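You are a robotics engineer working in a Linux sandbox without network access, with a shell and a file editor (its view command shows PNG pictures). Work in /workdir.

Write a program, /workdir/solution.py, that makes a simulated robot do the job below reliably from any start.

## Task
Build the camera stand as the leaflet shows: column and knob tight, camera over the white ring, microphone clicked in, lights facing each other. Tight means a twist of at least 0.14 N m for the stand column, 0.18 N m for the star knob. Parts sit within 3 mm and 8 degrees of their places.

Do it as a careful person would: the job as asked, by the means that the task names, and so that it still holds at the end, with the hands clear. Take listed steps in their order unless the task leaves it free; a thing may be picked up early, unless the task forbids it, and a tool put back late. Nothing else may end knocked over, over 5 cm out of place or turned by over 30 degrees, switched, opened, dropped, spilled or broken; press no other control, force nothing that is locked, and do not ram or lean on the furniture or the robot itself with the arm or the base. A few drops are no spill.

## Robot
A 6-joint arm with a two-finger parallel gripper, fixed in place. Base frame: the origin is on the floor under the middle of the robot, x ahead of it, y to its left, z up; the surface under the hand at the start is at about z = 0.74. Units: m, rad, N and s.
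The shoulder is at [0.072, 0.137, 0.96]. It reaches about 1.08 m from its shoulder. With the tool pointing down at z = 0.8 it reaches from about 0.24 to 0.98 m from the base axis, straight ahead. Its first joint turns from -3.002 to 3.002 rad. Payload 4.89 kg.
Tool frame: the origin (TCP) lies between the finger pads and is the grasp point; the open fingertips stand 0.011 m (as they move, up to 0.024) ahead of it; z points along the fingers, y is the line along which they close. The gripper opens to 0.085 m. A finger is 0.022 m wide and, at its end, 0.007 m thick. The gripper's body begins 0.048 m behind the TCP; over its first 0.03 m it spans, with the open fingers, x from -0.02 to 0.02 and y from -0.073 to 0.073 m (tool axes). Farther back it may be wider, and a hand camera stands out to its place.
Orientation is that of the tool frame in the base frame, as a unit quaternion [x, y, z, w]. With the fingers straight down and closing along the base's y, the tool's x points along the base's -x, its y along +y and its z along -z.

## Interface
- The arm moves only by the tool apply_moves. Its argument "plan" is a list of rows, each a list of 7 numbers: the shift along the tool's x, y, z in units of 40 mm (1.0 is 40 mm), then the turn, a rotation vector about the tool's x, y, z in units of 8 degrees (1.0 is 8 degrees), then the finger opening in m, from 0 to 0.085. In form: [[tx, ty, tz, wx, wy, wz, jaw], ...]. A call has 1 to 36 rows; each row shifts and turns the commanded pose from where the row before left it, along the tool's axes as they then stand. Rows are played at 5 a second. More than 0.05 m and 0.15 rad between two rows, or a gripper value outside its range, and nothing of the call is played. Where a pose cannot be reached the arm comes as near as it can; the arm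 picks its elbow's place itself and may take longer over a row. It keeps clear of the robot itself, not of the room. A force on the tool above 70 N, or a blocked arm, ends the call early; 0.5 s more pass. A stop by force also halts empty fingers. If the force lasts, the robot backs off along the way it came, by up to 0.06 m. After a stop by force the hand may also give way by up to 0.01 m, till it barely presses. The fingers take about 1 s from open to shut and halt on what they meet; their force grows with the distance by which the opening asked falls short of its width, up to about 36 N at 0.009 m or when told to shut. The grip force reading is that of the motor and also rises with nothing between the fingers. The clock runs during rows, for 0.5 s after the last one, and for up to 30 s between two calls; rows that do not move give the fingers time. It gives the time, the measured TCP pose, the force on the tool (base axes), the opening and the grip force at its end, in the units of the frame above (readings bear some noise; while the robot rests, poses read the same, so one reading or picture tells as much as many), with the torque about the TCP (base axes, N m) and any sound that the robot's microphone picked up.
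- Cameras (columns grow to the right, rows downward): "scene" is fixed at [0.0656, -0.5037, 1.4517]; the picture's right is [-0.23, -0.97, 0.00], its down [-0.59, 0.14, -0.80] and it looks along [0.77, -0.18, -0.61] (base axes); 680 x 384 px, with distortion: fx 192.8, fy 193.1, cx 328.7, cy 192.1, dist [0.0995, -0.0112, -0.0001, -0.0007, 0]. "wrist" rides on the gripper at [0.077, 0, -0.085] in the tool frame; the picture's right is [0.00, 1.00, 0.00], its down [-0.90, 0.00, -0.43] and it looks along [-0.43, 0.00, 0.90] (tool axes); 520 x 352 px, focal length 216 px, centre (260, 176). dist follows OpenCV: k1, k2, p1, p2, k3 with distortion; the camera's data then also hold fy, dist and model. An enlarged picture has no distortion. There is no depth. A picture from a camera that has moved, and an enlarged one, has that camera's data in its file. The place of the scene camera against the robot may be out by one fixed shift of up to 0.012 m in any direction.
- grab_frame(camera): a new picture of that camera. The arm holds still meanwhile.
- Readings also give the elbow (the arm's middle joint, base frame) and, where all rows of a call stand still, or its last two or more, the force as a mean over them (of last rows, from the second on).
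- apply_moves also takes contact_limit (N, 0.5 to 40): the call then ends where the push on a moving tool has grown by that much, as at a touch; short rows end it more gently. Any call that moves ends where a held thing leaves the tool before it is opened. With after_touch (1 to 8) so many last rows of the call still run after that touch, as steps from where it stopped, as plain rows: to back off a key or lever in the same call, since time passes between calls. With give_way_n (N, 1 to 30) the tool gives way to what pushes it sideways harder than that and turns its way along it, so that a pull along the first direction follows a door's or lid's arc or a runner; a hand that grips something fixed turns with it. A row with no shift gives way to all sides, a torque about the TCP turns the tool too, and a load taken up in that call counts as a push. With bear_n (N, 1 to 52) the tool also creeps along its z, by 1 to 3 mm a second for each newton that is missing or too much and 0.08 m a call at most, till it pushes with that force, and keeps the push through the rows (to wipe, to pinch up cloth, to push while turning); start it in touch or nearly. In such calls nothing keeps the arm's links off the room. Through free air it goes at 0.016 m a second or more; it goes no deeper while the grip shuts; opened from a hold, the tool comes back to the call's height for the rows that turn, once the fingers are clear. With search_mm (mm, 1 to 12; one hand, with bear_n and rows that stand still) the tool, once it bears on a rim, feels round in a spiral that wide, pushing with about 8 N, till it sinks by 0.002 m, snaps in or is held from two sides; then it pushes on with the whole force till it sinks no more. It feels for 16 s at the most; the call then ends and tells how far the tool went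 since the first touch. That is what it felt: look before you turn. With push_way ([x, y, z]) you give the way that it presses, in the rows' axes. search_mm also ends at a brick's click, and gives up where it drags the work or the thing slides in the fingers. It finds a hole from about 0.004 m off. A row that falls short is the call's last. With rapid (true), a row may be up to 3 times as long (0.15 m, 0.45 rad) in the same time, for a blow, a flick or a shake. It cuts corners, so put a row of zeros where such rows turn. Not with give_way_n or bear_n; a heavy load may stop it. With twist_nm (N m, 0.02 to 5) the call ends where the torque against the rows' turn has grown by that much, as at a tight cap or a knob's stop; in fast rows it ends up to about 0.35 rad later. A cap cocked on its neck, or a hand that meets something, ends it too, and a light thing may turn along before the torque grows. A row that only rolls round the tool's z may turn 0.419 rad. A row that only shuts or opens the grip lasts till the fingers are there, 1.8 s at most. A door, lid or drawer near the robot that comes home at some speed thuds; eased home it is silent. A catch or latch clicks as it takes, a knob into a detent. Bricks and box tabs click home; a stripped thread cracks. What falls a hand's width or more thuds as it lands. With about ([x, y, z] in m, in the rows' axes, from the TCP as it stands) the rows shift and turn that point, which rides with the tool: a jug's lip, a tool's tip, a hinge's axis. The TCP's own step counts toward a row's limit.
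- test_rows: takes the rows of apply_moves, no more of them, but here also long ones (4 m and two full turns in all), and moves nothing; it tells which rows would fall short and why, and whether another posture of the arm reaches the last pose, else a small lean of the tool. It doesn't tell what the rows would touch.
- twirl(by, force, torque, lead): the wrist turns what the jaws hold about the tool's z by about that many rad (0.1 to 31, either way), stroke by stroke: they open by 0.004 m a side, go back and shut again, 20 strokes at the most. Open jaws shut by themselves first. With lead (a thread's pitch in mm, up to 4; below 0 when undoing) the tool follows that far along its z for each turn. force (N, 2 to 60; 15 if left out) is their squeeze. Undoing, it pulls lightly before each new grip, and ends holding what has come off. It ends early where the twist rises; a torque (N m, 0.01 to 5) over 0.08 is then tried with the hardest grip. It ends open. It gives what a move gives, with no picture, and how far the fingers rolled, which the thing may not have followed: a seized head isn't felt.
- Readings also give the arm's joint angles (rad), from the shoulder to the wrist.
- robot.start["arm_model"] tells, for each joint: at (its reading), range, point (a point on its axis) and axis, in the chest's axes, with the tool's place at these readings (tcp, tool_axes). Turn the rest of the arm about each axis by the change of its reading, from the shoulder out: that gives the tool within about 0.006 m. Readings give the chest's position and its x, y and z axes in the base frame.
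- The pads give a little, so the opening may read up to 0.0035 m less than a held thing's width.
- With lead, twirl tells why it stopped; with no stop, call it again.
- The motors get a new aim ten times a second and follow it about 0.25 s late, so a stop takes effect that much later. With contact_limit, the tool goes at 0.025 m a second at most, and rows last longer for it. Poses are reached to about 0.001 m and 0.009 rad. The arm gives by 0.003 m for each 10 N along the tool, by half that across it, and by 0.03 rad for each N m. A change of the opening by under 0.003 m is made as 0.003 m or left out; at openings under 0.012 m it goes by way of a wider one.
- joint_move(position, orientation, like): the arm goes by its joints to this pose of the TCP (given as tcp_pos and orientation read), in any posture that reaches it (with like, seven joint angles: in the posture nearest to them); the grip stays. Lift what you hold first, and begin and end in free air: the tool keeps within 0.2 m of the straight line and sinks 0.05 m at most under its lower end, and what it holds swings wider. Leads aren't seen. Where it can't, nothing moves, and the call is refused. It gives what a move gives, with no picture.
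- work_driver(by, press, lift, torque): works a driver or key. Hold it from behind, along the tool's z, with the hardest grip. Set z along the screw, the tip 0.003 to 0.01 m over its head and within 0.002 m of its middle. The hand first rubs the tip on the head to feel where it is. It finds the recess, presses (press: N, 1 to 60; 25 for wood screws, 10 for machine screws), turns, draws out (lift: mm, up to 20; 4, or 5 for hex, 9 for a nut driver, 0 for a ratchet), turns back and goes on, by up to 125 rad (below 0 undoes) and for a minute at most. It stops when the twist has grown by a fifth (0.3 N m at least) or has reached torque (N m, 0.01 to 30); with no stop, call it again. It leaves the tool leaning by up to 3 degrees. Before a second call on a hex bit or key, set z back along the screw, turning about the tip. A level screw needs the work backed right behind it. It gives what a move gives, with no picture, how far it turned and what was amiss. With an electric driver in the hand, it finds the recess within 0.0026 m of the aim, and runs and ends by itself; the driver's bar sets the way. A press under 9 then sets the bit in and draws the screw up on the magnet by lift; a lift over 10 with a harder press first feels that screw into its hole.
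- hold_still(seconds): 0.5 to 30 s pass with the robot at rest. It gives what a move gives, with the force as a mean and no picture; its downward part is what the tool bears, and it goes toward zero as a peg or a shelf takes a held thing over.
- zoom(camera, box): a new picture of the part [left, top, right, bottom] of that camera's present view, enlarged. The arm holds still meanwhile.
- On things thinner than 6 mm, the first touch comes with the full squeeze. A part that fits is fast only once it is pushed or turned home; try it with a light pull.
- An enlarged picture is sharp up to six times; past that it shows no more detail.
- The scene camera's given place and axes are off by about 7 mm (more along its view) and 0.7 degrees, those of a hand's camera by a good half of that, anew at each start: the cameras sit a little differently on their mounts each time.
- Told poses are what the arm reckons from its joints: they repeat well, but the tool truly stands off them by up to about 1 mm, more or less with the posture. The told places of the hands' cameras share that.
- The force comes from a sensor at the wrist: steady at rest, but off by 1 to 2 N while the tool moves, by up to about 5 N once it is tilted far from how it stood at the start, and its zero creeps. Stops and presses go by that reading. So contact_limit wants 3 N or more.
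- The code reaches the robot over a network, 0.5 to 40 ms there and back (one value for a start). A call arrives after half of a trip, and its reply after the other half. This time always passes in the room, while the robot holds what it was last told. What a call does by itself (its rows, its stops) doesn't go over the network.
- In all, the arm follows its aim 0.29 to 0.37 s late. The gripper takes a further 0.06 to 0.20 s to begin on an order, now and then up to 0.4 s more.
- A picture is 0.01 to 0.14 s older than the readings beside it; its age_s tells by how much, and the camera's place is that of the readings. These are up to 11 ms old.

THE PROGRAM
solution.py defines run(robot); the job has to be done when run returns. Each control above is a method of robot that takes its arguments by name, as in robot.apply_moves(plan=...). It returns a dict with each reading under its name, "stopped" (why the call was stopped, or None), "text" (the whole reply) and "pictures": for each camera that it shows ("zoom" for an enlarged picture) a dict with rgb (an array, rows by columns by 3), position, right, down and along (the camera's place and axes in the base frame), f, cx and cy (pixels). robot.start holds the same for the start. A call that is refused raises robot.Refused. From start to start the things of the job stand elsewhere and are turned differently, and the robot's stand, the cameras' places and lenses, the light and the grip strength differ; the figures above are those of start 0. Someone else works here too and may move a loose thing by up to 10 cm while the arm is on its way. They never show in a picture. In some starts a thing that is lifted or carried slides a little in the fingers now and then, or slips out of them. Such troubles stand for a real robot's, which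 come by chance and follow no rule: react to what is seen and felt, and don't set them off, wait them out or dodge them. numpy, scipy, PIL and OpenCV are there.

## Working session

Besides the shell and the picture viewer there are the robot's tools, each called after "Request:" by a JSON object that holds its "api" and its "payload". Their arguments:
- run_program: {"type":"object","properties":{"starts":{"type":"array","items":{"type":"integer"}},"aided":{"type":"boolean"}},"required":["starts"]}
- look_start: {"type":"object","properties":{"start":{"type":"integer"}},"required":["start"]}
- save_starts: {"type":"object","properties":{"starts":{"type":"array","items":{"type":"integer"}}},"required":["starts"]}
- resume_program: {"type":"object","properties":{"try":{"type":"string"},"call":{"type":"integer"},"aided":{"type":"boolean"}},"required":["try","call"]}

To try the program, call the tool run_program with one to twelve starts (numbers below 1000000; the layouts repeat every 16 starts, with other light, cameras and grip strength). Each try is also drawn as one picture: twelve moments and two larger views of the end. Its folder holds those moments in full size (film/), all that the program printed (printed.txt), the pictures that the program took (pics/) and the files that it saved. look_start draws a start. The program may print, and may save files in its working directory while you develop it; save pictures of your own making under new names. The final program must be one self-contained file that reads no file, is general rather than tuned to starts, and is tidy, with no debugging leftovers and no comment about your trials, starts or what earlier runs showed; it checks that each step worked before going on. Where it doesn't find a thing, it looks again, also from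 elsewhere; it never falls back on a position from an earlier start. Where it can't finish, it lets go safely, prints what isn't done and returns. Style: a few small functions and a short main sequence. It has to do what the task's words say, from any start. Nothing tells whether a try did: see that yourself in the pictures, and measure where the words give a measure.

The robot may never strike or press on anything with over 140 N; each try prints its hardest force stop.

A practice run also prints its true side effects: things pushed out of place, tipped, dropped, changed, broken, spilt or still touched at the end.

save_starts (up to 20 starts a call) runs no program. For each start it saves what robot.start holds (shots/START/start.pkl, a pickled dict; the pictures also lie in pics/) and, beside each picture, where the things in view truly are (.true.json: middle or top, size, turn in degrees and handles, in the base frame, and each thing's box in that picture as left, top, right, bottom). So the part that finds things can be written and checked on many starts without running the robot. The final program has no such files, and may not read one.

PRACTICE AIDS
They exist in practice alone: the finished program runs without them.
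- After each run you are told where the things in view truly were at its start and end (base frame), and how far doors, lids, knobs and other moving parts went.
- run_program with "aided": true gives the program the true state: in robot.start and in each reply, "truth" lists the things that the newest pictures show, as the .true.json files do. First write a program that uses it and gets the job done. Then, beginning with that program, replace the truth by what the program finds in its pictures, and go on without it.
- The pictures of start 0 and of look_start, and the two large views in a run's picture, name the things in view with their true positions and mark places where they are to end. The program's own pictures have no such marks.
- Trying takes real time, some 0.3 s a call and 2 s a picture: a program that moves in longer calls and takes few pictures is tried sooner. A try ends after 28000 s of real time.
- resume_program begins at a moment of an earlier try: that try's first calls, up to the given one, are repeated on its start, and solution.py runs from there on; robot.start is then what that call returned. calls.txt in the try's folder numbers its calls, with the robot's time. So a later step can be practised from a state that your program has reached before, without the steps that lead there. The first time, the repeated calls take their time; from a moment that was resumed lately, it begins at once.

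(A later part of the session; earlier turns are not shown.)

```bash
cd /workdir; cat src/i_job.py; cat dev/x_log.py dev/e8.py dev/core.py dev/lst.py
```

```text
# ---------------------------------------------------------------- the leaflet's steps

Thread = namedtuple("Thread", "pitch twist tool_height width")
Step = namedtuple("Step", "kind parent seat depth thread")
THREAD_LENGTH = 6 * MM


def step(kind, parent, at, height, depth, yaw=0, thread=None):
    """A part goes onto built thing number parent; it sinks by depth from where the two first meet."""
    return Step(kind, parent, shift(np.array([*at, height]) * MM) @ turn(yaw * DEG * Z), depth * MM, thread)


STEPS = [step(COLUMN, 0, STUD, 25, 12, thread=Thread(1.5, 0.14, 141 * MM, 30 * MM)),
         step(COLLAR, 1, (0, 0), 130, 55),
         step(ARM, 1, (0, 0), 146, 39),
         step(WASHER, 1, (0, 0), 164, 21),
         step(KNOB, 1, (0, 0), 173, 12, thread=Thread(1.25, 0.18, 35 * MM, 42 * MM)),
         step(WEIGHT, 3, PIN, 14, 20),
         step(CUBE, 3, CRADLE, -4, 22),
         step(MIC, 3, JACK, 15, 9),
         step(POST, 0, SOCKETS[0], 18.5, 22.5),
         step(POST, 0, SOCKETS[1], 18.5, 22.5),
         step(LIGHT, 9, (0, 0), 85, 15, yaw=-90),
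         step(LIGHT, 10, (0, 0), 85, 15, yaw=90)]


def line_up(worker, step):
    """Brings the held part just over its place, measuring both; returns the tool's pose for the seated part."""
    parent, mouth = worker.built[step.parent], carry(step.seat, step.depth * Z)
    others, above = worker.around(parent), raised(step.depth + 0.02)
    views = worker.close_ups(parent, above(parent.pose @ step.seat @ worker.grip_pose), carry(parent.pose, mouth), 0.04)
    slack = [2 * MM, 2 * MM, 0.5 * MM, 0.002, 0.002, 0.01 if parent.kind in (ARM, POST) else 0.002]
    pose = fit(*parent, views, slack, 4 * MM, others, centre=mouth)
    score = agreement(parent.shape, pose, views, others)
    seen = Thing(parent.kind, pose); seen.score = score
    check('parent', seen, (carry(pose, mouth) - carry(parent.pose, mouth)) / MM, round(rotation_between(parent.pose, pose)[2] / DEG, 1))
    if score < 0.35:
        raise Lost(f"the {parent.kind.name} is not where it was")
    clear = worker.measure_held()
    seated = pose @ step.seat @ worker.grip_pose
    if not clear or rate(seated[None], worker.arm.width, worker.obstacles(), above)[0] > 12:
        raise Trouble(f"the {step.kind.name} doesn't sit in the fingers as it should")
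    worker.go(raised(step.depth + 5 * MM)(seated))
    return seated


def lower(worker, step, seated):
    """Lowers the held part into its place, feeling round for it if it stands on the rim."""
    arm, rest = worker.arm, raised(THREAD_LENGTH if step.thread else 0)(seated)
    arm.follow([raised(-3 * MM)(rest)], contact_limit=5)
    log('lowered', (arm.pose - rest)[:3, 3] / MM, arm.force)
    if arm.pose[2, 3] > rest[2, 3] + 3 * MM:
        arm.press(10, search_mm=3)
        log('searched', (arm.pose - rest)[:3, 3] / MM, arm.force)
    worker.check_grip()
    if arm.pose[2, 3] > rest[2, 3] + 3.5 * MM or (step.kind is MIC and not click_in(arm)):
        worker.lift(worker.grip_pose)
        raise Trouble(f"the {step.kind.name} didn't go into its place")


def click_in(arm):
    """Pushes a plug till it is heard to click or holds against a light pull."""
    for force in (20, 28):
        arm.press(force)
        if "snap" in str(arm.reply.get("heard")):
            return True
        pushed, slack = arm.aim, arm.force[2]
        arm.follow([raised(3 * MM)(pushed)])
        holds = arm.force[2] < slack - 3.5 and arm.pose[2, 3] < pushed[2, 3] + 1.5 * MM
        arm.follow([pushed])
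        if holds:
            return True
    return False


def screw_tight(worker, part, thread):
    """Runs a part down its thread from above, and feels with a last stroke that it is tight."""
    arm = worker.arm
    tools = np.array([part.pose @ turn(k * 15 * DEG * Z) @ shift(thread.tool_height * Z) @ DOWN for k in range(24)])
    tool = tools[np.abs(posture(tools)[1]).argmin()]
    arm.jaw = thread.width + 16 * MM
    worker.go(backed_off(tool, 0.035))
    arm.follow([tool], contact_limit=8)
    for _ in range(5):
        reply = arm.note(worker.robot.twirl(by=25, force=30, torque=1.3 * thread.twist, lead=thread.pitch))
        arm.aim, arm.jaw = arm.pose, arm.width
        if reply["stopped"] and feels_tight(arm, thread):
            return worker.let_go(thread.width)
    worker.let_go(thread.width)
    raise Trouble(f"the {part.kind.name} doesn't get tight")


def feels_tight(arm, thread):
    arm.follow(glide(arm.aim, arm.aim @ turn(-posture(arm.aim)[1] * Z)))
    before = arm.reply["moment"][2]
    arm.set_jaw(0)
    stopped = not arm.follow([arm.aim @ turn(k * 2.5 * DEG * Z) for k in range(1, 15)], twist_nm=2 * thread.twist)
    log('tight?', stopped, arm.reply['moment'][2] - before, arm.width)
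    return abs(arm.width - thread.width) < 4 * MM and (stopped or arm.reply["moment"][2] - before > 1.3 * thread.twist)


def misfit(part, seat):
    """How far a part stands from its seat: sideways, upwards, and by what angle."""
    offset = part.pose[:3, 3] - seat[:3, 3]
    spins = [turn(k * 2 * np.pi / part.kind.spins * Z) for k in range(part.kind.spins)]
    angle = length(swing(part.pose[:3, 2], Z)) if part.kind.spins > 4 else min(length(rotation_between(part.pose @ s, seat)) for s in spins)
    return length(offset[:2]), offset[2], angle


def is_seated(part, seat, high=0.0):
    sideways, upwards, angle = misfit(part, seat)
    return sideways < 4 * MM and -3.5 * MM < upwards < 3 * MM + high and angle < 8 * DEG


def mount(worker, step):
    """Does one step of the leaflet, from wherever its part is now."""
    seat = worker.built[step.parent].pose @ step.seat
    parts = [worker.held] if worker.held else [thing for thing in worker.lying if thing.kind is step.kind]
    if not parts:
        raise Lost(f"the {step.kind.name} is nowhere to be seen")
    part = min(parts, key=lambda thing: (not is_seated(thing, seat, THREAD_LENGTH), -thing.middle[2].round(2), -thing.score))
    if worker.held or not is_seated(part, seat, THREAD_LENGTH * bool(step.thread)):
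        if not worker.held:
            worker.take(part, seat, step.depth + 0.02)
        lower(worker, step, line_up(worker, step))
        worker.let_go()
        if step.thread:
            worker.inspect(part, worker.arm.aim)
    if step.thread and is_seated(part, seat, THREAD_LENGTH):
        part.pose = raised(misfit(part, seat)[1])(seat)
        screw_tight(worker, part, step.thread)
        part.pose = seat
    worker.inspect(part, worker.arm.aim)
    log('misfit', np.array(misfit(part, seat)) / [MM, MM, DEG])
    if not is_seated(part, seat):
        raise Trouble(f"the {step.kind.name} doesn't sit in its place")
    part.pose = seat
    worker.lying.remove(part)
    worker.built.append(part)


def measure_arm(worker):
    """Measures how far the camera arm is turned from the white ring."""
    column, arm = worker.built[1], worker.built[3]
    cradle = carry(arm.pose, np.array([*CRADLE, 9]) * MM)
    views = [worker.look(cradle, cradle + arm.pose[:3, :3] @ [x, 0, 0.21], 0.05) for x in (-0.06, 0.06)]
    tried = [fit(arm.shape, turn_about(arm.pose[:3, 3], angle * DEG * Z) @ arm.pose, views, [0.3 * MM] * 3 + [0.03, 0.03, 0.05],
                 5 * MM, worker.around(arm), centre=0 * Z) for angle in (0, -3, 3, -6, 6, -10, 10)]
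    pose = max(tried, key=lambda pose: agreement(arm.shape, pose, views, worker.around(arm)))
    seat = column.pose @ STEPS[2].seat
    angle = rotation_between(seat, pose)[2]
    seen = Thing(ARM, pose); seen.score = agreement(arm.shape, pose, views, worker.around(arm))
    check('arm yaw', seen, round(angle / DEG, 2))
    arm.pose = seat @ turn(angle * Z)
    return angle


def carry_out(worker, step):
    """Tries a step till it works, looking over the table anew where something was lost."""
    lost = False
    for attempt in range(7):
        try:
            if lost:
                worker.survey(attempt)
            elif worker.held and attempt % 2 == 0:
                worker.put_aside()
            return mount(worker, step)
        except Trouble as trouble:
            print(f"{trouble}; trying again")
            log('TROUBLE', trouble)
            lost = isinstance(trouble, Lost)
    raise Trouble(f"the {step.kind.name} could not be mounted")


def build(worker):
    if not worker.built:
        worker.find_base()
        worker.survey()
    for step in STEPS[len(worker.built) - 1:]:
        dump(worker, str(len(worker.built)) + ' ' + step.kind.name)
        carry_out(worker, step)
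        if step.kind in (WASHER, KNOB, CUBE, MIC):
            measure_arm(worker)


import json, os, pickle, time
np.set_printoptions(precision=4, suppress=True, linewidth=200)
CALLS = [0, 0.0]; SEEN = {}; LAST = []; TRUE = {}; NOW = ['']
def me(): return np.r_[View.mount_error[:3,3]/MM, Rotation.from_matrix(View.mount_error[:3,:3]).as_rotvec()/DEG].round(2)
def log(*a):
    with open('log.txt', 'a') as f: print(f'[{CALLS[0]} {CALLS[1]:.0f}s]', *[np.round(x, 3 if abs(x).max() < 1.5 else 1) if isinstance(x, np.ndarray) else x for x in a], file=f)
class Spy:
    def __init__(self, robot): self.r = robot; self.start = robot.start; self.Refused = robot.Refused; [SEEN.setdefault(t['name'], []).append(t['centre']) for t in robot.start.get('truth', []) if t['centre'] not in SEEN.get(t['name'], [])]
    def __getattr__(self, name):
        def call(**kw):
            r = getattr(self.r, name)(**kw); CALLS[0] += 1; CALLS[1] = r.get('time_s', CALLS[1])
            if (r.get('stopped') and 'as much as was asked' not in r['text']) or name == 'twirl' or 'heard' in r or 'bear_n' in kw:
                log('  <', {k: v for k, v in kw.items() if k not in ('plan', 'push_way')}, ' | '.join(l.replace('the force on the tool changed by as much as was asked; the commanded pose now lies on the row\'s line, as far along as the tool got', 'touch') for l in r['text'].split('\n') if not l.startswith(('time_s', 'orientation', 'joint', 'elbow', 'chest', 'truth', 'finger_force', 'tcp', 'moment', 'grip'))))
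            if name in ('zoom', 'grab_frame'): LAST[:] = r.get('truth', [])
            for t in r.get('truth', []) if name in ('zoom', 'grab_frame') else []:
                old = SEEN.setdefault(t['name'], []); TRUE[t['name'], tuple(t['centre'])] = (CALLS[0], t)
                if not any(length(np.array(t['centre']) - o) < .004 for o in old):
                    if len(old) >= 1 + (t['name'] in ('lamp post', 'film light')) and t['name'] != NOW[0]: log('   MOVED', t['name'], t['centre'], t.get('yaw'), t.get('tilt'))
                    old.append(t['centre'])
            return r
        return call
KINDS = {k.name: k for k in list(globals().values()) if isinstance(k, Kind)}
def dump(w, name):
    d = dict(mount=View.mount_error, aim=w.arm.aim, jaw=w.arm.jaw, room=w.room.pose, built=[(t.kind.name, t.pose) for t in w.built], lying=[(t.kind.name, t.pose) for t in w.lying], call=CALLS[0], held=w.held and (w.lying.index(w.held), w.grip_pose))
    pickle.dump(d, open(f'state_{name.split()[0]}.pkl', 'wb')); log('===== STATE', name); NOW[0] = name.split(' ', 1)[-1]
def restore(w, f):
    d = pickle.load(open(f, 'rb')); View.mount_error = d['mount']; w.arm.aim = d['aim']; w.arm.jaw = d['jaw']; w.room.pose = d['room']; CALLS[0] = d['call']
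    w.built = [Thing(KINDS[n], p) for n, p in d['built']]; w.lying = [Thing(KINDS[n], p) for n, p in d['lying']]
    if d.get('held'): w.held, w.grip_pose = w.lying[d['held'][0]], d['held'][1]
NAMES = {'base': 'stand base', 'white board': 'white parts', 'cream board': 'cream parts'}
def check(tag, th, *more):
    name = NAMES.get(th.kind.name, th.kind.name); since = CALLS[0] - (1 if tag == 'held' else 45 if tag in ('found', 'base') else 7)
    T = [t for (n, c), (k, t) in TRUE.items() if name in n and k > since and 'yaw' in t]; tilt = np.arccos(np.clip(th.pose[2, 2], -1, 1)) / DEG; err = f'at {th.middle.round(3)} tilt {tilt:.0f}'
    if T:
        t = min(T, key=lambda t: length(th.middle - t['centre'])); e = (th.middle - t['centre']) / MM
        if th.kind in FURNITURE: e[2] = 0
        dy = (np.arctan2(th.pose[1, 0], th.pose[0, 0]) / DEG - t['yaw'] + 180 / th.kind.spins) % (360 / th.kind.spins) - 180 / th.kind.spins
        err = f"err {e.round(1)} tilt {tilt:.0f}v{t['tilt']}" + (f' yaw {dy:.1f}' if th.kind.spins < 6 and tilt < 30 else '') + (' BAD' if length(e) > 4 or abs(tilt - t['tilt']) > 8 else '')
    log(tag, th.kind.name, round(float(th.score), 2), err, *more)
def final(w):
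    b = w.built[0].pose; w.held = None; w.arm.set_jaw(.085); w.look(b[:3, 3] + .1 * Z, b[:3, 3] + [-.12, 0, .48], .22, 0)
    T = [t for t in LAST if 'stand base' in t['name']]
    if not T: return
    B = shift([*T[0]['centre'][:2], TABLE]) @ turn(T[0]['yaw'] * DEG * Z); poses = [b]; out = []
    for st in STEPS:
        p = poses[st.parent] @ st.seat; poses.append(p); m = carry(p, st.kind.shape.middle)
        T = [t for t in LAST if t['name'] == st.kind.name]
        if not T: out.append(st.kind.name + ' unseen'); continue
        t = min(T, key=lambda t: length(m - t['centre'])); e = (t['centre'] - m) / MM; n = st.kind.spins
        dy = (t['yaw'] - np.arctan2(p[1, 0], p[0, 0]) / DEG + 180 / n) % (360 / n) - 180 / n if n < 6 else 0
        out.append(f"{st.kind.name.split()[-1]} {length(e):.1f}" + (f" dz{e[2]:.1f}" if abs(e[2]) > 1 else '') + (f" y{dy:.0f}" if abs(dy) > 1 else '') + (f" t{t['tilt']}" if t['tilt'] > 1 else '') + (' FAIL' if length(e) > 3.2 or abs(dy) > 6 or t['tilt'] > 6 else ''))
    log('FINAL', ', '.join(out))
def tell(w, *names):
    r = w.robot.grab_frame(camera='scene'); r2 = w.robot.grab_frame(camera='wrist')
    for t in r.get('truth', []) + r2.get('truth', []):
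        if any(n in t['name'] for n in names): log('TRUTH', t['name'], t['centre'], t.get('yaw'), t.get('tilt'), t.get('foot_top_z'))
def harness(body, state=None):
    def run(robot):
        import traceback
        robot = Spy(robot)
        if 'wrist' not in robot.start.get('pictures', {}):
            pics = robot.grab_frame(camera='wrist')['pictures']
            robot.start = {**robot.start, **({} if 'tcp_pos' in robot.start else robot.hold_still(seconds=.5)), 'pictures': pics}
        n = CALLS[0]; w = Worker(robot)
        if state: restore(w, '/workdir/runs/' + state); CALLS[0] += n
        try: body(w)
        except Exception: log('CRASH', traceback.format_exc()[-900:])
        try: final(w)
        except Exception: log(traceback.format_exc()[-500:])
        log('END', round(time.process_time()), 's cpu')
    return run
run=harness(build)
import os
os.environ['OMP_NUM_THREADS']=os.environ['OPENBLAS_NUM_THREADS']='1'
import glob,json,sys,os,pickle,time
_src="".join(open(f).read() for f in sorted(glob.glob("/workdir/src/*.py")))+open("/workdir/dev/x_log.py").read()
open('/workdir/dev/_all.py','w').write(_src)
exec(compile(_src,'/workdir/dev/_all.py','exec'))
np.set_printoptions(precision=4,suppress=True,linewidth=200)
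def load(f,jaw=0.085):
    j=json.load(open(f[:-4]+'.json')); j={k:(np.array(v) if isinstance(v,list) else v) for k,v in j.items()}
    j['rgb']=cv2.imread(f)[...,::-1].copy(); v=View(j,jaw); v.name=f; v.raw=j['rgb']; return v
def save(f,im): cv2.imwrite(f,np.ascontiguousarray(im[...,::-1]))
def tile(ims,cols):
    h=max(i.shape[0] for i in ims);w=max(i.shape[1] for i in ims)
    ims=[cv2.copyMakeBorder(i,0,h-i.shape[0],0,w-i.shape[1],0) for i in ims]
    while len(ims)%cols: ims.append(ims[0]*0)
    return np.vstack([np.hstack(ims[i:i+cols]) for i in range(0,len(ims),cols)])
def draw(view,items,sc=1,gamma=0.8,others=()):
    im=(255*(view.raw/255.)**gamma).astype(np.uint8)
    if sc!=1: im=cv2.resize(im,None,fx=sc,fy=sc,interpolation=cv2.INTER_CUBIC)
    for shape,pose in items:
        e=measure_edges(shape,pose,view,2*MM,[o for o in list(others) if o[1] is not pose])
        if e is None: continue
        sup=(e.strength*np.exp(-0.5*(e.offsets/np.maximum(.6*MM,e.pixel)[:,None])**2)).max(1)
        for p,s in zip((view.project(e.points)[0]+.5)*sc-.5,sup):
            cv2.circle(im,tuple(int(round(x*4)) for x in p),4,(0,255,0) if s>.35 else (255,0,255),-1,cv2.LINE_AA,2)
    return im
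def ortho(v,pose,w,h,res,grid=0.01,gamma=.7):
    xs=np.arange(-w,w,res);ys=np.arange(h,-h,-res)
    P=pose[:3,3]+xs[None,:,None]*pose[:3,0]+ys[:,None,None]*pose[:3,1]
    im=cv2.remap(v.raw,v.project(P)[0].astype(np.float32),None,cv2.INTER_CUBIC)
    im=(255*(im/255.)**gamma).astype(np.uint8)
    if grid:
        for k in range(-int(w/grid),int(w/grid)+1):
            for l in range(-int(h/grid),int(h/grid)+1):
                cv2.circle(im,(int(round((k*grid+w)/res)),int(round((h-l*grid)/res))),2 if k==0 or l==0 else 1,(255,0,255) if k==0 or l==0 else (0,255,0),-1)
    return im
def fitdims(make,P,poses,viewsets,free,slack=[.005]*3+[.1]*3,reaches=(4,3,2,1.5,1,1,1),mount=False):
    """make(P)->Shape ; joint fit of poses (one for each view set), dims, optionally the mount"""
    P=dict(P); poses=list(poses); n=len(poses); nf=len(free); N=6*n+nf+6
    prior=np.diag(1/np.square(list(slack)*n+[3*MM]*nf+([5*MM]*3+[.01]*3 if mount else [1e-8]*6)))
    drift=np.zeros(N)
    for reach in reaches:
        S=make(P); found=[];Js=[]
        dS=[make({**P,k:P[k]+0.01}).solids for k in free]
        for i,(pose,views) in enumerate(zip(poses,viewsets)):
            for v in views:
                e=measure_edges(S,pose,v,reach*MM)
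                if e is None: continue
                J=np.zeros((len(e.points),N)); J[:,6*i:6*i+6]=rigid_jacobian(e,carry(pose,S.middle))
                loc=carry(inverse(pose),e.points); nl=e.pulls@pose[:3,:3]
                c=np.array([s.centre for s in S.solids])[e.groups//3];h=np.array([s.half for s in S.solids])[e.groups//3]
                u=np.where(h>1e-6,(loc-c)/np.maximum(h,1e-6),0)
                for k,sol in enumerate(dS):
                    c2=np.array([s.centre for s in sol])[e.groups//3];h2=np.array([s.half for s in sol])[e.groups//3]
                    J[:,6*n+k]=(((c2-c)+u*(h2-h))*nl).sum(1)/(0.01*MM)
                J[:,-6:]=-rigid_jacobian(e,v.pose[:3,3])@np.kron(np.eye(2),v.pose[:3,:3])
                found.append(e);Js.append(J)
        st=solve(found,Js,prior,drift*0,reach*MM,max(reach/6,.25)*MM)
        for i in range(n): poses[i]=shift(st[6*i:6*i+3])@turn_about(carry(poses[i],S.middle),st[6*i+3:6*i+6])@poses[i]
        for k,name in enumerate(free): P[name]+=st[6*n+k]/MM
        View.mount_error=View.mount_error@shift(st[-6:-3])@turn(st[-3:])
    print({k:round(float(P[k]),2) for k in free})
    return P,poses
def me(): return np.r_[View.mount_error[:3,3]/MM,Rotation.from_matrix(View.mount_error[:3,:3]).as_rotvec()/DEG]
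def ps(p): return np.r_[p[:3,3],Rotation.from_matrix(p[:3,:3]).as_euler('xyz')/DEG]
import json,sys
for s in range(int(sys.argv[1]),int(sys.argv[2])):
    print('start',s)
    seen=[]
    for cam in ['scene','wrist']:
        for t in json.load(open(f'shots/{s}/pics/000_{cam}.true.json'))['things']:
            k=(t['name'],str(t.get('centre')))
            if k in seen: continue
            seen.append(k)
            if 'yaw' in t: print('   ',t['name'],t['centre'],t['yaw'],t['tilt'],t['foot_top_z'])
            else: print('   ',t)
```

View /workdir/start0/pics/000_scene.png

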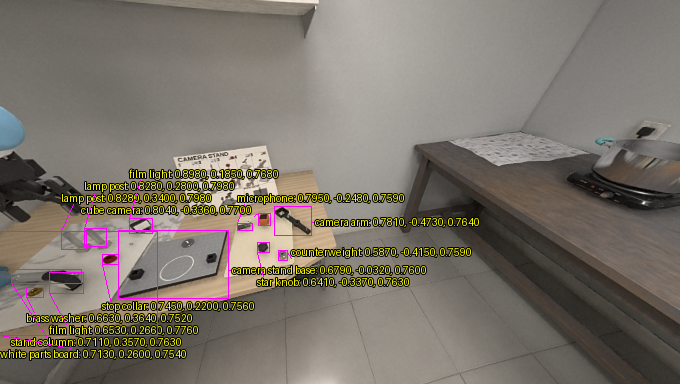

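```bash
cd /workdir; cat dev/e7.py; cut -c1-330 runs/020*/log.txt | head -60; ls runs | tail -12
```

```text
def body(w):
    arm=w.arm; robot=w.robot; arm.aim=arm.pose; arm.jaw=0; tool=arm.pose
    def say(tag):
        r=arm.reply; log(tag,(arm.pose-tool)[:3,3]/MM,arm.force,rotation_between(tool,arm.pose)/DEG,r['stopped'] and r['stopped'][:70])
    def yaw():
        r=robot.grab_frame(camera='wrist'); log([(t['name'],t['centre'],t['yaw']) for t in r['truth'] if t['name'] in('camera arm','counterweight')])
    way=lambda:(-arm.pose[2,:3]).tolist()
    yaw()
    for name in 'ABC':
      for off in ([0,0],[-2.5,0],[-1.3,1.5],[-1.3,-1.5]):
        start=shift([off[0]*MM,off[1]*MM,0])@tool; arm.travel([start]); say(f'--{name} {off}')
        try:
            if name=='A': arm.follow([shift(-k*4*MM*Z)@start for k in range(1,8)],give_way_n=1.5,contact_limit=8)
            if name=='B': arm.note(robot.apply_moves(plan=arm.still(15),bear_n=8,give_way_n=1.5,push_way=way()))
            if name=='C': arm.note(robot.apply_moves(plan=arm.still(15),bear_n=8,push_way=way()))
        except robot.Refused as e: log('refused',e)
        say('in'); arm.aim=arm.pose
        arm.follow([shift([0,0,tool[2,3]-arm.pose[2,3]])@arm.aim]); yaw()
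run=harness(body)
[2 0s] [('camera arm', [0.665, -0.192, 0.928], -87.0), ('counterweight', [0.761, -0.188, 0.962], 172.0)]
[3 766s] --A [0, 0] [0.  0.  0.1] [-0.21 -0.27 -1.49] [0. 0. 0.] None
[4 767s] in [ 0.1  0.8 -7.8] [ 0.6  0.2 -2. ] [-0.103 -0.472  0.012] stopped in row 5: the force on the tool changed by as much as was aske
[6 768s] [('camera arm', [0.665, -0.192, 0.928], -87.0), ('counterweight', [0.762, -0.187, 0.962], 172.0)]
[7 770s] --A [-2.5, 0] [-2.  -0.8  0.7] [ 0.1 -0.1 -2. ] [-0.005  0.227  0.   ] None
[8 771s] in [-2.2  0.1 -6.2] [-0.7 -0.4 -0.8] [-0.005  0.227  0.   ] stopped in row 4: the force on the tool changed by as much as was aske
[10 772s] [('camera arm', [0.665, -0.192, 0.928], -87.0), ('counterweight', [0.759, -0.188, 0.962], 171.0)]
[11 773s] --A [-1.3, 1.5] [-1.   1.4  0.5] [ 0.  -0.2 -1.9] [-0.105 -0.359  0.012] None
[12 776s] in [  1.3   1.3 -25.8] [ 0.3 -0.2  1.5] [ 0.114  0.003 -0.015] None
[14 777s] [('camera arm', [0.665, -0.192, 0.928], -87.0), ('counterweight', [0.763, -0.187, 0.961], 169.0)]
[15 778s] --A [-1.3, -1.5] [-1.1 -1.3 -0.4] [ 0.  -0.1 -1.9] [ 0.116 -0.111 -0.015] None
[16 780s] in [-0.4 -1.5 -6.1] [-0.3 -0.4  0.5] [ 0.116 -0.111 -0.015] stopped in row 4: the force on the tool changed by as much as was aske
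[18 781s] [('camera arm', [0.665, -0.192, 0.928], -87.0), ('counterweight', [0.761, -0.19, 0.962], 169.0)]
[19 782s] --B [0, 0] [0.2 0.7 0.1] [-0.1 -0.5 -1.9] [ 0.116 -0.111 -0.015] None
[20 786s]   < {'bear_n': 8, 'give_way_n': 1.5} force: [-0.2, -0.6, 6.5] | mean force: [0.63, 0.24, 2.56]
[20 786s] in [  0.8   0.7 -26.2] [0.6 0.2 2.6] [ 0.352 -0.461 -0.049] None
[22 787s]    MOVED counterweight [0.762, -0.187, 0.958] 169.0 0
[22 787s] [('camera arm', [0.665, -0.192, 0.928], -87.0), ('counterweight', [0.762, -0.187, 0.958], 169.0)]
[23 788s] --B [-2.5, 0] [-2.7  0.3 -3.9] [-0.1 -0.2 -2. ] [-0.005  0.227  0.   ] None
[24 792s]   < {'bear_n': 8, 'give_way_n': 1.5} force: [-0.9, 0.6, 6.8] | mean force: [-0.85, 0.43, 6.17]
[24 792s] in [-2.4  0.  -6. ] [-0.8  0.4  6.2] [ 0.003 -0.114 -0.   ] None
[26 793s] [('camera arm', [0.665, -0.192, 0.928], -87.0), ('counterweight', [0.759, -0.188, 0.958], 169.0)]
[27 794s] --B [-1.3, 1.5] [-1.9  2.5 -3.6] [ 0.  -0.3 -2. ] [ 0.09   0.344 -0.128] None
[28 798s]   < {'bear_n': 8, 'give_way_n': 1.5} force: [1.1, -0.5, 4.4] | mean force: [1.1, -0.62, 3.83]
[28 798s] in [ -0.1   1.4 -13.9] [ 1.1 -0.6  3.8] [ 0.227  0.005 -0.03 ] None
[30 799s] [('camera arm', [0.665, -0.192, 0.928], -87.0), ('counterweight', [0.761, -0.187, 0.959], 159.0)]
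[31 800s] --B [-1.3, -1.5] [-1.3 -1.6 -2.7] [-0.   0.  -1.7] [ 0.096  0.116 -0.129] None
[32 804s]   < {'bear_n': 8, 'give_way_n': 1.5} force: [0.6, 2.6, 4.0] | mean force: [-1.0, 1.25, 5.46]
[32 804s] in [-1.6 -0.1 -8. ] [-1.   1.2  5.5] [-0.578 -0.256 -0.04 ] None
[34 805s] [('camera arm', [0.665, -0.192, 0.928], -87.0), ('counterweight', [0.76, -0.189, 0.959], 159.0)]
[35 806s] --C [0, 0] [-0.2 -1.1 -2.4] [-0.3 -0.3 -2.2] [-0.018  0.114 -0.113] None
[36 810s]   < {'bear_n': 8} force: [-2.7, 5.3, 5.3] | mean force: [-2.02, 3.88, 3.97]
[36 810s] in [  0.2   0.4 -13.3] [-2.   3.9  4. ] [-0.389  0.106 -0.295] None
[38 811s] [('camera arm', [0.665, -0.192, 0.928], -87.0), ('counterweight', [0.761, -0.19, 0.958], 160.0)]
[39 812s] --C [-2.5, 0] [-2.3 -1.8 -4.2] [ 0.  -0.4 -2.1] [0.598 0.014 0.151] None
[40 816s]   < {'bear_n': 8} force: [-0.9, 0.0, 6.9] | mean force: [-0.67, -0.09, 6.08]
[40 816s] in [-2.8 -1.6 -6.6] [-0.7 -0.1  6.1] [ 0.475 -0.216  0.052] None
[42 817s]    MOVED counterweight [0.758, -0.19, 0.958] 159.0 11
[42 817s] [('camera arm', [0.665, -0.192, 0.928], -87.0), ('counterweight', [0.758, -0.19, 0.958], 159.0)]
[43 818s] --C [-1.3, 1.5] [-1.2  1.7 -4. ] [-0.2 -0.3 -2. ] [0.157 0.116 0.326] None
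[44 822s]   < {'bear_n': 8} force: [3.4, -1.6, 6.9] | mean force: [2.51, -0.79, 4.72]
[44 822s] in [ -0.1   1.3 -15. ] [ 2.5 -0.8  4.7] [ 0.263 -0.222  0.196] None
[46 823s] [('camera arm', [0.665, -0.192, 0.928], -87.0), ('counterweight', [0.76, -0.187, 0.959], 159.0)]
[47 824s] --C [-1.3, -1.5] [-2.5 -1.2 -3.4] [-0.2 -0.2 -2.1] [-0.039  0.341 -0.227] None
[48 828s]   < {'bear_n': 8} force: [5.2, 3.2, 6.6] | mean force: [2.65, 2.5, 4.22]
[48 828s] in [ -0.4   0.7 -13.5] [2.6 2.5 4.2] [-0.136 -0.359 -0.215] None
[50 829s] [('camera arm', [0.665, -0.192, 0.928], -87.0), ('counterweight', [0.759, -0.189, 0.958], 160.0)]
[50 829s] Traceback (most recent call last):
  File "solution.py", line 1350, in run
    try: final(w)
         ~~~~~^^^
  File "solution.py", line 1323, in final
    b = w.built[0].pose; w.held = None; w.arm.set_jaw(.085); w.look(b[:3, 3] + .1 * Z, b[:3, 3] + [-.12, 0, .48], .22, 0)
        ~~~~~~~^^^
IndexError: list index out of range

[50 829s] END 1 s cpu
009_start31
010_start21
011_start18
012_start18
013_start18
014_start18
015_start18
016_start18
017_start18
018_start18
019_start18
020_start18
```

```bash
cd /workdir; cut -c1-260 runs/019*/log.txt | sed -n 1,95p; cat dev/d8.py dev/d6.py
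```

```text
[17 42s] calibrated [ 0.623 -0.194  0.74 ] [0.733 0.732 0.764 0.783 0.696 0.725] [  4.9   0.3 -10.3   0.2  -0.4  -0.2]
[43 99s] base base 0.56 err [ 1.1 -0.7  0. ] tilt 0v0 yaw 0.1
[43 99s] found cream board 0.69 err [ 0.5 -0.4  0. ] tilt 0v0 yaw 0.0 [0.46]
[43 99s] found white board 0.54 err [ 0.6 -0.7  0. ] tilt 0v0 yaw 0.1 [0.29]
[43 99s] found camera arm 0.8 err [ 1.1 -0.3  0.2] tilt 0v0 yaw 0.0 [0.54]
[43 99s] found stand column 0.62 err [ 0.1 -0.8 -0.2] tilt 90v89 [0.32]
[43 99s] found cube camera 0.6 err [ 0.5 -0.4  0.7] tilt 0v0 yaw 0.5 [0.1]
[43 99s] found film light 0.63 err [ 0.1 -0.7 -0.1] tilt 0v0 yaw -0.8 [0.64]
[43 99s] found film light 0.62 err [ 0.3 -0.5  0. ] tilt 0v0 yaw 0.2 [0.12]
[43 99s] found star knob 0.77 err [ 0.5 -0.3 -0.4] tilt 0v0 [0.23]
[43 99s] found microphone 0.61 err [ 0.4 -0.4  0.2] tilt 90v91 [0.14]
[43 99s] found stop collar 0.79 err [ 0.7 -0.8 -0.3] tilt 0v0 [0.15]
[43 99s] found brass washer 0.78 err [ 0.8 -0.6 -1. ] tilt 31v28 [0.15]
[43 99s] found counterweight 0.59 err [ 0.8 -0.6 -0.5] tilt 20v18 [0.44]
[43 99s] found lamp post 0.51 err [ 0.4 -0.2 -0.2] tilt 0v0 yaw -0.8 [0.48]
[43 99s] found lamp post 0.48 err [ 0.6 -0.4 -0.4] tilt 0v0 yaw -1.5 [0.36]
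[43 99s] found leaflet 0.58 err [ 0.7 -0.3  0. ] tilt 27v0 yaw 0.5 BAD [0.14]
[43 99s] ===== STATE 1 stand column
[44 130s] grip stand column 2.23 direct 2.23 lean 60 stop None
[51 147s] inspect stand column 0.69 err [-0.3 -0.8  0.2] tilt 89v89 [-0.391 -0.015  0.399]
[51 147s] grip stand column 2.16 direct 2.16 lean 60 stop None
[54 154s] grasped 0.0281 0.028 [1.7 0.8 0.3] [ 0.047 -0.156 -0.32 ]
[63 171s] parent base 0.63 err [ 1.3 -0.8  0. ] tilt 0v0 yaw 0.2 [ 0.2 -0.  -1.5] 0.1
[64 171s] held stand column 0.63 err [ 0.9 -0.4  0.6] tilt 2v0 0.63 [-0.445 -0.347 -0.926] [-0.  -1.9 -0.2]
[66 174s] lowered [-0.4 -0.3  8.8] [-0.5  1.7  1.6]
[67 180s]   < {'bear_n': 10, 'search_mm': 3} force: [-0.6, 2.0, 1.7] | mean force: [-0.53, 1.96, 6.57] | the tool went since the first touch: [-0.0015, 0.0001, -0.0073] | stopped in row 8: it sank and bears again, or is held from two sides; the commanded pose 
[67 180s] searched [-1.5  0.2  1.6] [-0.5  2.   6.6]
[73 189s] inspect stand column 0.64 err [ 0.6 -0.4 -1.2] tilt 0v0 [ 0.663 -0.759 -0.919]
[78 269s]   < {'by': 25, 'force': 30, 'torque': 0.18200000000000002, 'lead': 1.5} force: [-0.3, 0.1, 0.2] | mean force: [-0.37, -0.07, 0.35] | fingers rolled: 18.326 | strokes: 7
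[79 317s]   < {'by': 25, 'force': 30, 'torque': 0.18200000000000002, 'lead': 1.5} force: [-0.4, 0.6, 0.4] | mean force: [-0.51, 0.58, 0.38] | fingers rolled: 6.772 | strokes: 5 | stopped: the twist at the wrist rose to the torque asked for
[82 324s]   < {'twist_nm': 0.28} force: [-0.3, 0.3, 0.1] | stopped in row 7: the torque grew by the amount asked; the commanded pose is now the measured one
[82 324s] tight? True -0.26 0.0296
[94 340s] inspect stand column 0.7 err [ 0.4 -0.8 -0.1] tilt 0v0 [-0.631 -0.931 -0.566]
[94 340s] misfit [ 1.124 -0.566  0.001]
[94 340s] ===== STATE 2 stop collar
[95 343s] grip stop collar 0.31 direct 0.31 lean 0 stop None
[101 349s] inspect stop collar 0.78 err [ 0.4 -0.5  0.1] tilt 0v0 [-0.33   0.267  0.406]
[101 349s] grip stop collar 0.3 direct 0.3 lean 0 stop None
[104 356s] grasped 0.0335 0.034 [-0.56  0.51  0.85] [ 0.292 -0.462 -0.149]
[112 367s] parent stand column 0.71 err [ 0.8 -0.9 -0. ] tilt 0v0 [-0.421 -0.734 -0.51 ] -0.0
[113 367s] held stop collar 0.76 err [ 1.4 -0.4 -1.2] tilt 2v0 0.76 [-0.417 -0.492  1.391] [ 0.1 -1.8  0. ]
[115 372s] lowered [ 0.147  0.202 -0.562] [-1.6  1.   4.6]
[125 386s] inspect stop collar 0.76 err [ 0.3 -0.9 -0.3] tilt 0v0 [-0.465 -0.387  0.777]
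[125 386s] misfit [ 1.246 -0.295  0.   ]
[125 386s] ===== STATE 3 camera arm
[126 388s] grip camera arm 0.34 direct 0.34 lean 0 stop None
[134 398s] inspect camera arm 0.82 err [ 0.9 -0.6 -0.4] tilt 0v0 yaw 0.0 [-0.184 -0.309 -0.653]
[134 398s] grip camera arm 0.36 direct 0.36 lean 0 stop None
[137 407s] grasped 0.0221 0.022 [-0.53  0.65  0.82] [-0.312 -0.012 -0.187]
[142 417s]    MOVED microphone [0.802, -0.512, 0.759] -56.0 91
[146 420s] parent stand column 0.65 err [ 0.8 -0.9  0.5] tilt 0v0 [-0.295 -1.057  0.028] -0.0
[147 420s] held camera arm 0.87 err [ 0.8 -0.4 -0.2] tilt 0v0 yaw 0.3 0.87 [ 0.109 -0.731 -0.127] [-0.111  0.28  -0.08 ]
[149 426s] lowered [ 0.3  0.3 22.5] [-0.3  0.1 -1.1]
[150 430s]   < {'bear_n': 10, 'search_mm': 3} force: [-0.1, 0.2, 1.1] | mean force: [-1.55, 1.04, 3.02] | the tool went since the first touch: [-0.0006, 0.0002, -0.0227] | stopped in row 8: it sank and bears again, or is held from two sides; the commanded pose
[150 430s] searched [-0.619  0.746 -0.776] [-1.6  1.   3. ]
[158 440s] inspect camera arm 0.75 err [ 0.5 -0.5 -0.1] tilt 3v3 yaw 0.5 [-0.307 -0.826 -0.432]
[158 440s] misfit [1.1 0.3 3. ]
[158 440s] ===== STATE 4 brass washer
[159 444s] grip brass washer 0.88 direct 0.88 lean 15 stop None
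[166 455s] inspect brass washer 0.72 err [ 0.4 -0.5 -1. ] tilt 27v28 [-0.366  0.032  0.063]
[166 455s] grip brass washer 0.79 direct 0.79 lean 0 stop None
[169 462s] grasped 0.0281 0.028 [-1.25 -0.23  0.86] [ 0.06  -0.312  0.171]
[178 476s] parent stand column 0.74 err [ 0.5 -0.9  0.9] tilt 0v0 [-0.619 -0.863  0.346] -0.0
[179 476s] held brass washer 0.71 err [ 1.2 -0.7 -1.6] tilt 1v1 0.71 [-1.5 -0.3  0.5] [-0.023 -1.074  0.002]
[181 479s] lowered [ 0.166  0.248 -1.426] [-0.7  0.6  3.5]
[189 490s] inspect brass washer 0.76 err [ 0.9 -0.7  0.3] tilt 0v3 [-0.8 -0.   1.8]
[189 490s] misfit [1.377 0.771 0.   ]
[193 495s] arm yaw camera arm 0.83 err [ 0.8 -0.5 -0.4] tilt 3v3 yaw -0.3 0.57
[193 495s] ===== STATE 5 star knob
[194 499s] grip star knob 0.04 direct 0.04 lean 0 stop None
[200 506s] inspect star knob 0.77 err [ 0.6 -0.8 -0.4] tilt 0v0 [ 0.018 -0.453 -0.006]
[200 506s] grip star knob 0.04 direct 0.04 lean 0 stop None
[203 513s] grasped 0.0421 0.042 [-0.28  0.36  0.68] [-0.182  0.168 -0.29 ]
[210 522s] parent stand column 0.7 err [ 0.5 -1.2  1. ] tilt 0v0 [-0.644 -1.111  0.498] 0.0
[211 522s] held star knob 0.55 err [ 1.3 -0.9 -0.9] tilt 2v0 0.55 [-0.224 -0.369  0.103] [-0.2 -1.8  0.1]
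[213 525s] lowered [0.362 0.441 0.033] [-0.6  1.8  3.9]
[221 535s] inspect star knob 0.75 err [ 0.3 -0.8 -0.3] tilt 0v0 [-0.389 -0.303  0.117]
[224 609s]   < {'by': 25, 'force': 30, 'torque': 0.23399999999999999, 'lead': 1.25} force: [-0.6, 0.4, 0.3] | mean force: [-0.64, 0.38, 0.08] | fingers rolled: 18.326 | strokes: 7
[225 678s]   < {'by': 25, 'force': 30, 'torque': 0.23399999999999999, 'lead': 1.25} force: [0.0, 0.3, -0.1] | mean force: [0.08, 0.27, -0.03] | fingers rolled: 15.708 | strokes: 6
[226 716s]   < {'by': 25, 'force': 30, 'torque': 0.23399999999999999, 'lead': 1.25} force: [-0.1, -0.1, -0.2] | mean force: [-0.15, 0.01, -0.21] | fingers rolled: 4.067 | strokes: 4 | stopped: the twist at the wrist rose to the torque asked for
[229 721s]   < {'twist_nm': 0.36} force: [0.0, 0.4, -0.2] | stopped in row 3: the torque grew by the amount asked; the commanded pose is now the measured one
[229 721s] tight? True -0.049999999999999996 0.0408
[237 731s] inspect star knob 0.68 err [ 0.3 -0.6 -0.7] tilt 0v0 [-0.64  -0.749 -0.675]
[237 731s] misfit [ 0.985 -0.675  0.   ]
[241 736s] arm yaw camera arm 0.85 err [ 0.4 -0.2 -0.6] tilt 0v0 yaw -0.2 -0.32
[241 736s] ===== STATE 6 counterweight
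[242 739s] grip counterweight 0.34 direct 0.34 lean 15 stop None
[248 746s] inspect counterweight 0.67 err [ 0.8 -1.2 -1.1] tilt 19v18 [-0.076 -0.537 -0.648]
[248 746s] grip counterweight 0.34 direct 0.34 lean 15 stop None
[251 752s] grasped 0.0333 0.034 [0.28 0.26 0.22] [-0.006 -0.03   0.185]
[258 763s] parent camera arm 0.81 err [-0.  -0.3 -0.1] tilt 0v0 yaw -0.3 [-0.546 -1.118  0.03 ] -0.0
[259 763s] held counterweight 0.65 err [ 1.6 -0.7 -1.2] tilt 1v0 0.65 [-0.476 -0.696  0.101] [ 0.185  0.521 -0.024]
[261 766s] lowered [ 0.4  0.3 17.9] [ 1.4 -0.2 -2. ]
[262 782s]   < {'bear_n': 10, 'search_mm': 3} force: [-1.6, 0.5, 0.6] | mean force: [1.55, 0.14, 4.88] | the tool went since the first touch: [-0.0018, 0.0053, -0.0008] | stopped in row 8: it sank and bears again, or is held from two sides; the commanded pose 
[262 782s] searched [-1.   5.9 -1.7] [1.6 0.1 4.9]
from d6 import *
NAMES={'base':'stand base','white board':'white parts','cream board':'cream parts'}
for k in map(int,sys.argv[1:]):
    V=survey(k); T=truth(k); t=[t for t in T if 'stand base' in t['name']][0]
    p0=shift([*t['centre'][:2],TABLE])@turn(t['yaw']*DEG*Z)
    View.mount_error=np.eye(4); p=calibrate(BASE.shape,p0,V); np.save(f'cal{k}.npy',View.mount_error)
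    t0=time.time(); vol=Volume(V,p[:2,3]+[.12,0],(.42,.62))
    known=[]; line=''
    for kind in (BASE,MIC_BOARD,POST_BOARD,ARM,COLUMN,CUBE,LIGHT,LIGHT,KNOB,MIC,COLLAR,WASHER,WEIGHT,POST,POST,LEAFLET):
        t0=time.time(); R=find(kind,vol,V,known,[known[2].pose@shift(np.array([*at,8])*MM) for at in POST_HOLDERS] if kind is POST else [])
        tt=[t for t in T if NAMES.get(kind.name,kind.name) in t['name']]
        err=lambda th:min([length((th.middle-t['centre'])[:2 if kind is LEAFLET else 3]) for t in tt]+[9])/MM
        if not R: print('   NONE',kind.name); continue
        s,th=R[0]; th=th if kind in FURNITURE else polish(th,V,known); known.append(th); e=err(th)
        wrong=[round(float(s),2) for s,u in R if err(u)>15][:1]
        tilt=np.arccos(np.clip(th.pose[2,2],-1,1))/DEG; t=min(tt,key=lambda t:length(th.middle-t['centre'])) if tt else dict(tilt=0)
        line+=f"{kind.name.split()[-1][:4]} {s*100:.0f}/{max(wrong+[0])*100:.0f}"+(f' ERR{e:.0f}' if e>4 else '')+(f" TILT{tilt:.0f}v{t['tilt']}" if abs(tilt-t['tilt'])>12 and kind is not LEAFLET else '')+', '
    print(k,line,flush=True); pickle.dump([(t.kind.name,t.pose) for t in known],open(f'found{k}.pkl','wb'))
from d2 import *
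def rundir(k): return glob.glob(f'/workdir/runs/00[89]_start{k+16}')[0]
def survey(k): return [load(f) for f in sorted(glob.glob(rundir(k)+'/pics/*zoom.png'))]
def truth(k):
    T=json.load(open(rundir(k)+'/truth.json')); out=[]
    for t in T:
        if not any(t['name']==u['name'] and length(np.array(t['centre'])-u['centre'])<.01 for u in out): out.append(t)
    return out
if __name__=='__main__':
  for k in range(16):
    V=survey(k); t=[t for t in truth(k) if 'stand base' in t['name']][0]
    p0=shift([*t['centre'][:2],TABLE])@turn(t['yaw']*DEG*Z)
    out=[]
    for vs in (V[8:],V):
        View.mount_error=np.eye(4); p=calibrate(BASE.shape,p0,vs); out.append(me()); 
        if vs is not V: np.save(f'cal{k}.npy',View.mount_error); ag=agreement(BASE.shape,p,vs)[0]; dp=(p-p0)[:2,3]/MM
    m=View.mount_error; M=matches(V)
    res=lambda x: np.concatenate([tri(V,*mm,m@shift(x[:3])@turn(x[3:6]),1)[0] for mm in M]+[x[:3]*300,x[3:]*100])
    x=np.zeros(6)
    for sc in (1,.3): x=least_squares(res,x,loss='cauchy',f_scale=sc,x_scale=1e-3).x
    View.mount_error=m@shift(x[:3])@turn(x[3:6])
    print(k,round(ag,2),dp.round(1),out[0].round(2),(out[1]-out[0]).round(2),(me()-out[0]).round(2),len(res(x)))
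```

```bash
cd /workdir; ls runs/019_start18 | head -30; ls runs/019_start18/pics | wc -l; ls runs/019_start18/pics | grep zoom.png | tr '\n' ' ' | cut -c1-1500; sed -n 252,264p runs/019_start18/calls.txt | cut -c1-200
```

```text
calls.txt
film
film.png
log.txt
pics
printed.txt
solution.py
state_1.pkl
state_2.pkl
state_3.pkl
state_4.pkl
state_5.pkl
state_6.pkl
state_7.pkl
396
002_zoom.png 005_zoom.png 008_zoom.png 010_zoom.png 014_zoom.png 017_zoom.png 019_zoom.png 022_zoom.png 025_zoom.png 027_zoom.png 029_zoom.png 032_zoom.png 034_zoom.png 037_zoom.png 039_zoom.png 041_zoom.png 044_zoom.png 048_zoom.png 053_zoom.png 055_zoom.png 061_zoom.png 063_zoom.png 066_zoom.png 073_zoom.png 076_zoom.png 080_zoom.png 081_zoom.png 089_zoom.png 091_zoom.png 109_zoom.png 112_zoom.png 116_zoom.png 119_zoom.png 121_zoom.png 123_zoom.png 131_zoom.png 133_zoom.png 135_zoom.png 136_zoom.png 143_zoom.png 145_zoom.png 149_zoom.png 155_zoom.png 157_zoom.png 159_zoom.png 168_zoom.png 170_zoom.png 172_zoom.png 173_zoom.png 180_zoom.png 183_zoom.png 185_zoom.png 189_zoom.png 191_zoom.png 193_zoom.png 202_zoom.png 204_zoom.png 206_zoom.png 207_zoom.png 213_zoom.png 216_zoom.png 218_zoom.png 220_zoom.png 222_zoom.png 225_zoom.png 227_zoom.png 229_zoom.png 236_zoom.png 238_zoom.png 240_zoom.png 241_zoom.png 247_zoom.png 249_zoom.png 251_zoom.png 266_zoom.png 268_zoom.png 270_zoom.png 272_zoom.png 274_zoom.png 277_zoom.png 279_zoom.png 281_zoom.png 288_zoom.png 290_zoom.png 292_zoom.png 293_zoom.png 300_zoom.png 302_zoom.png 304_zoom.png 308_zoom.png 310_zoom.png 312_zoom.png 320_zoom.png 322_zoom.png 324_zoom.png 325_zoom.png 331_zoom.png 333_zoom.png 335_zoom.png 339_zoom.png 341_zoom.png 343_zoom.png 351_zoom.png 353_zoom.png 355_zoom.png 357_zoom.png 359_zoom.png 361_zoom.png 363_zoom.png 365_zoom.png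 367_zoom.png 370_zoom.png 372_zoom.png 374_zoom.png 377_zoom.png 380_z
252 755.0 s apply_moves
253 759.4 s apply_moves
254 759.4 s zoom
255 761.1 s apply_moves
256 761.1 s zoom
257 762.8 s apply_moves
258 762.8 s zoom
259 763.0 s zoom
260 764.5 s apply_moves
261 765.8 s apply_moves
262 782.1 s apply_moves
263 783.9 s apply_moves
264 787.1 s apply_moves
```

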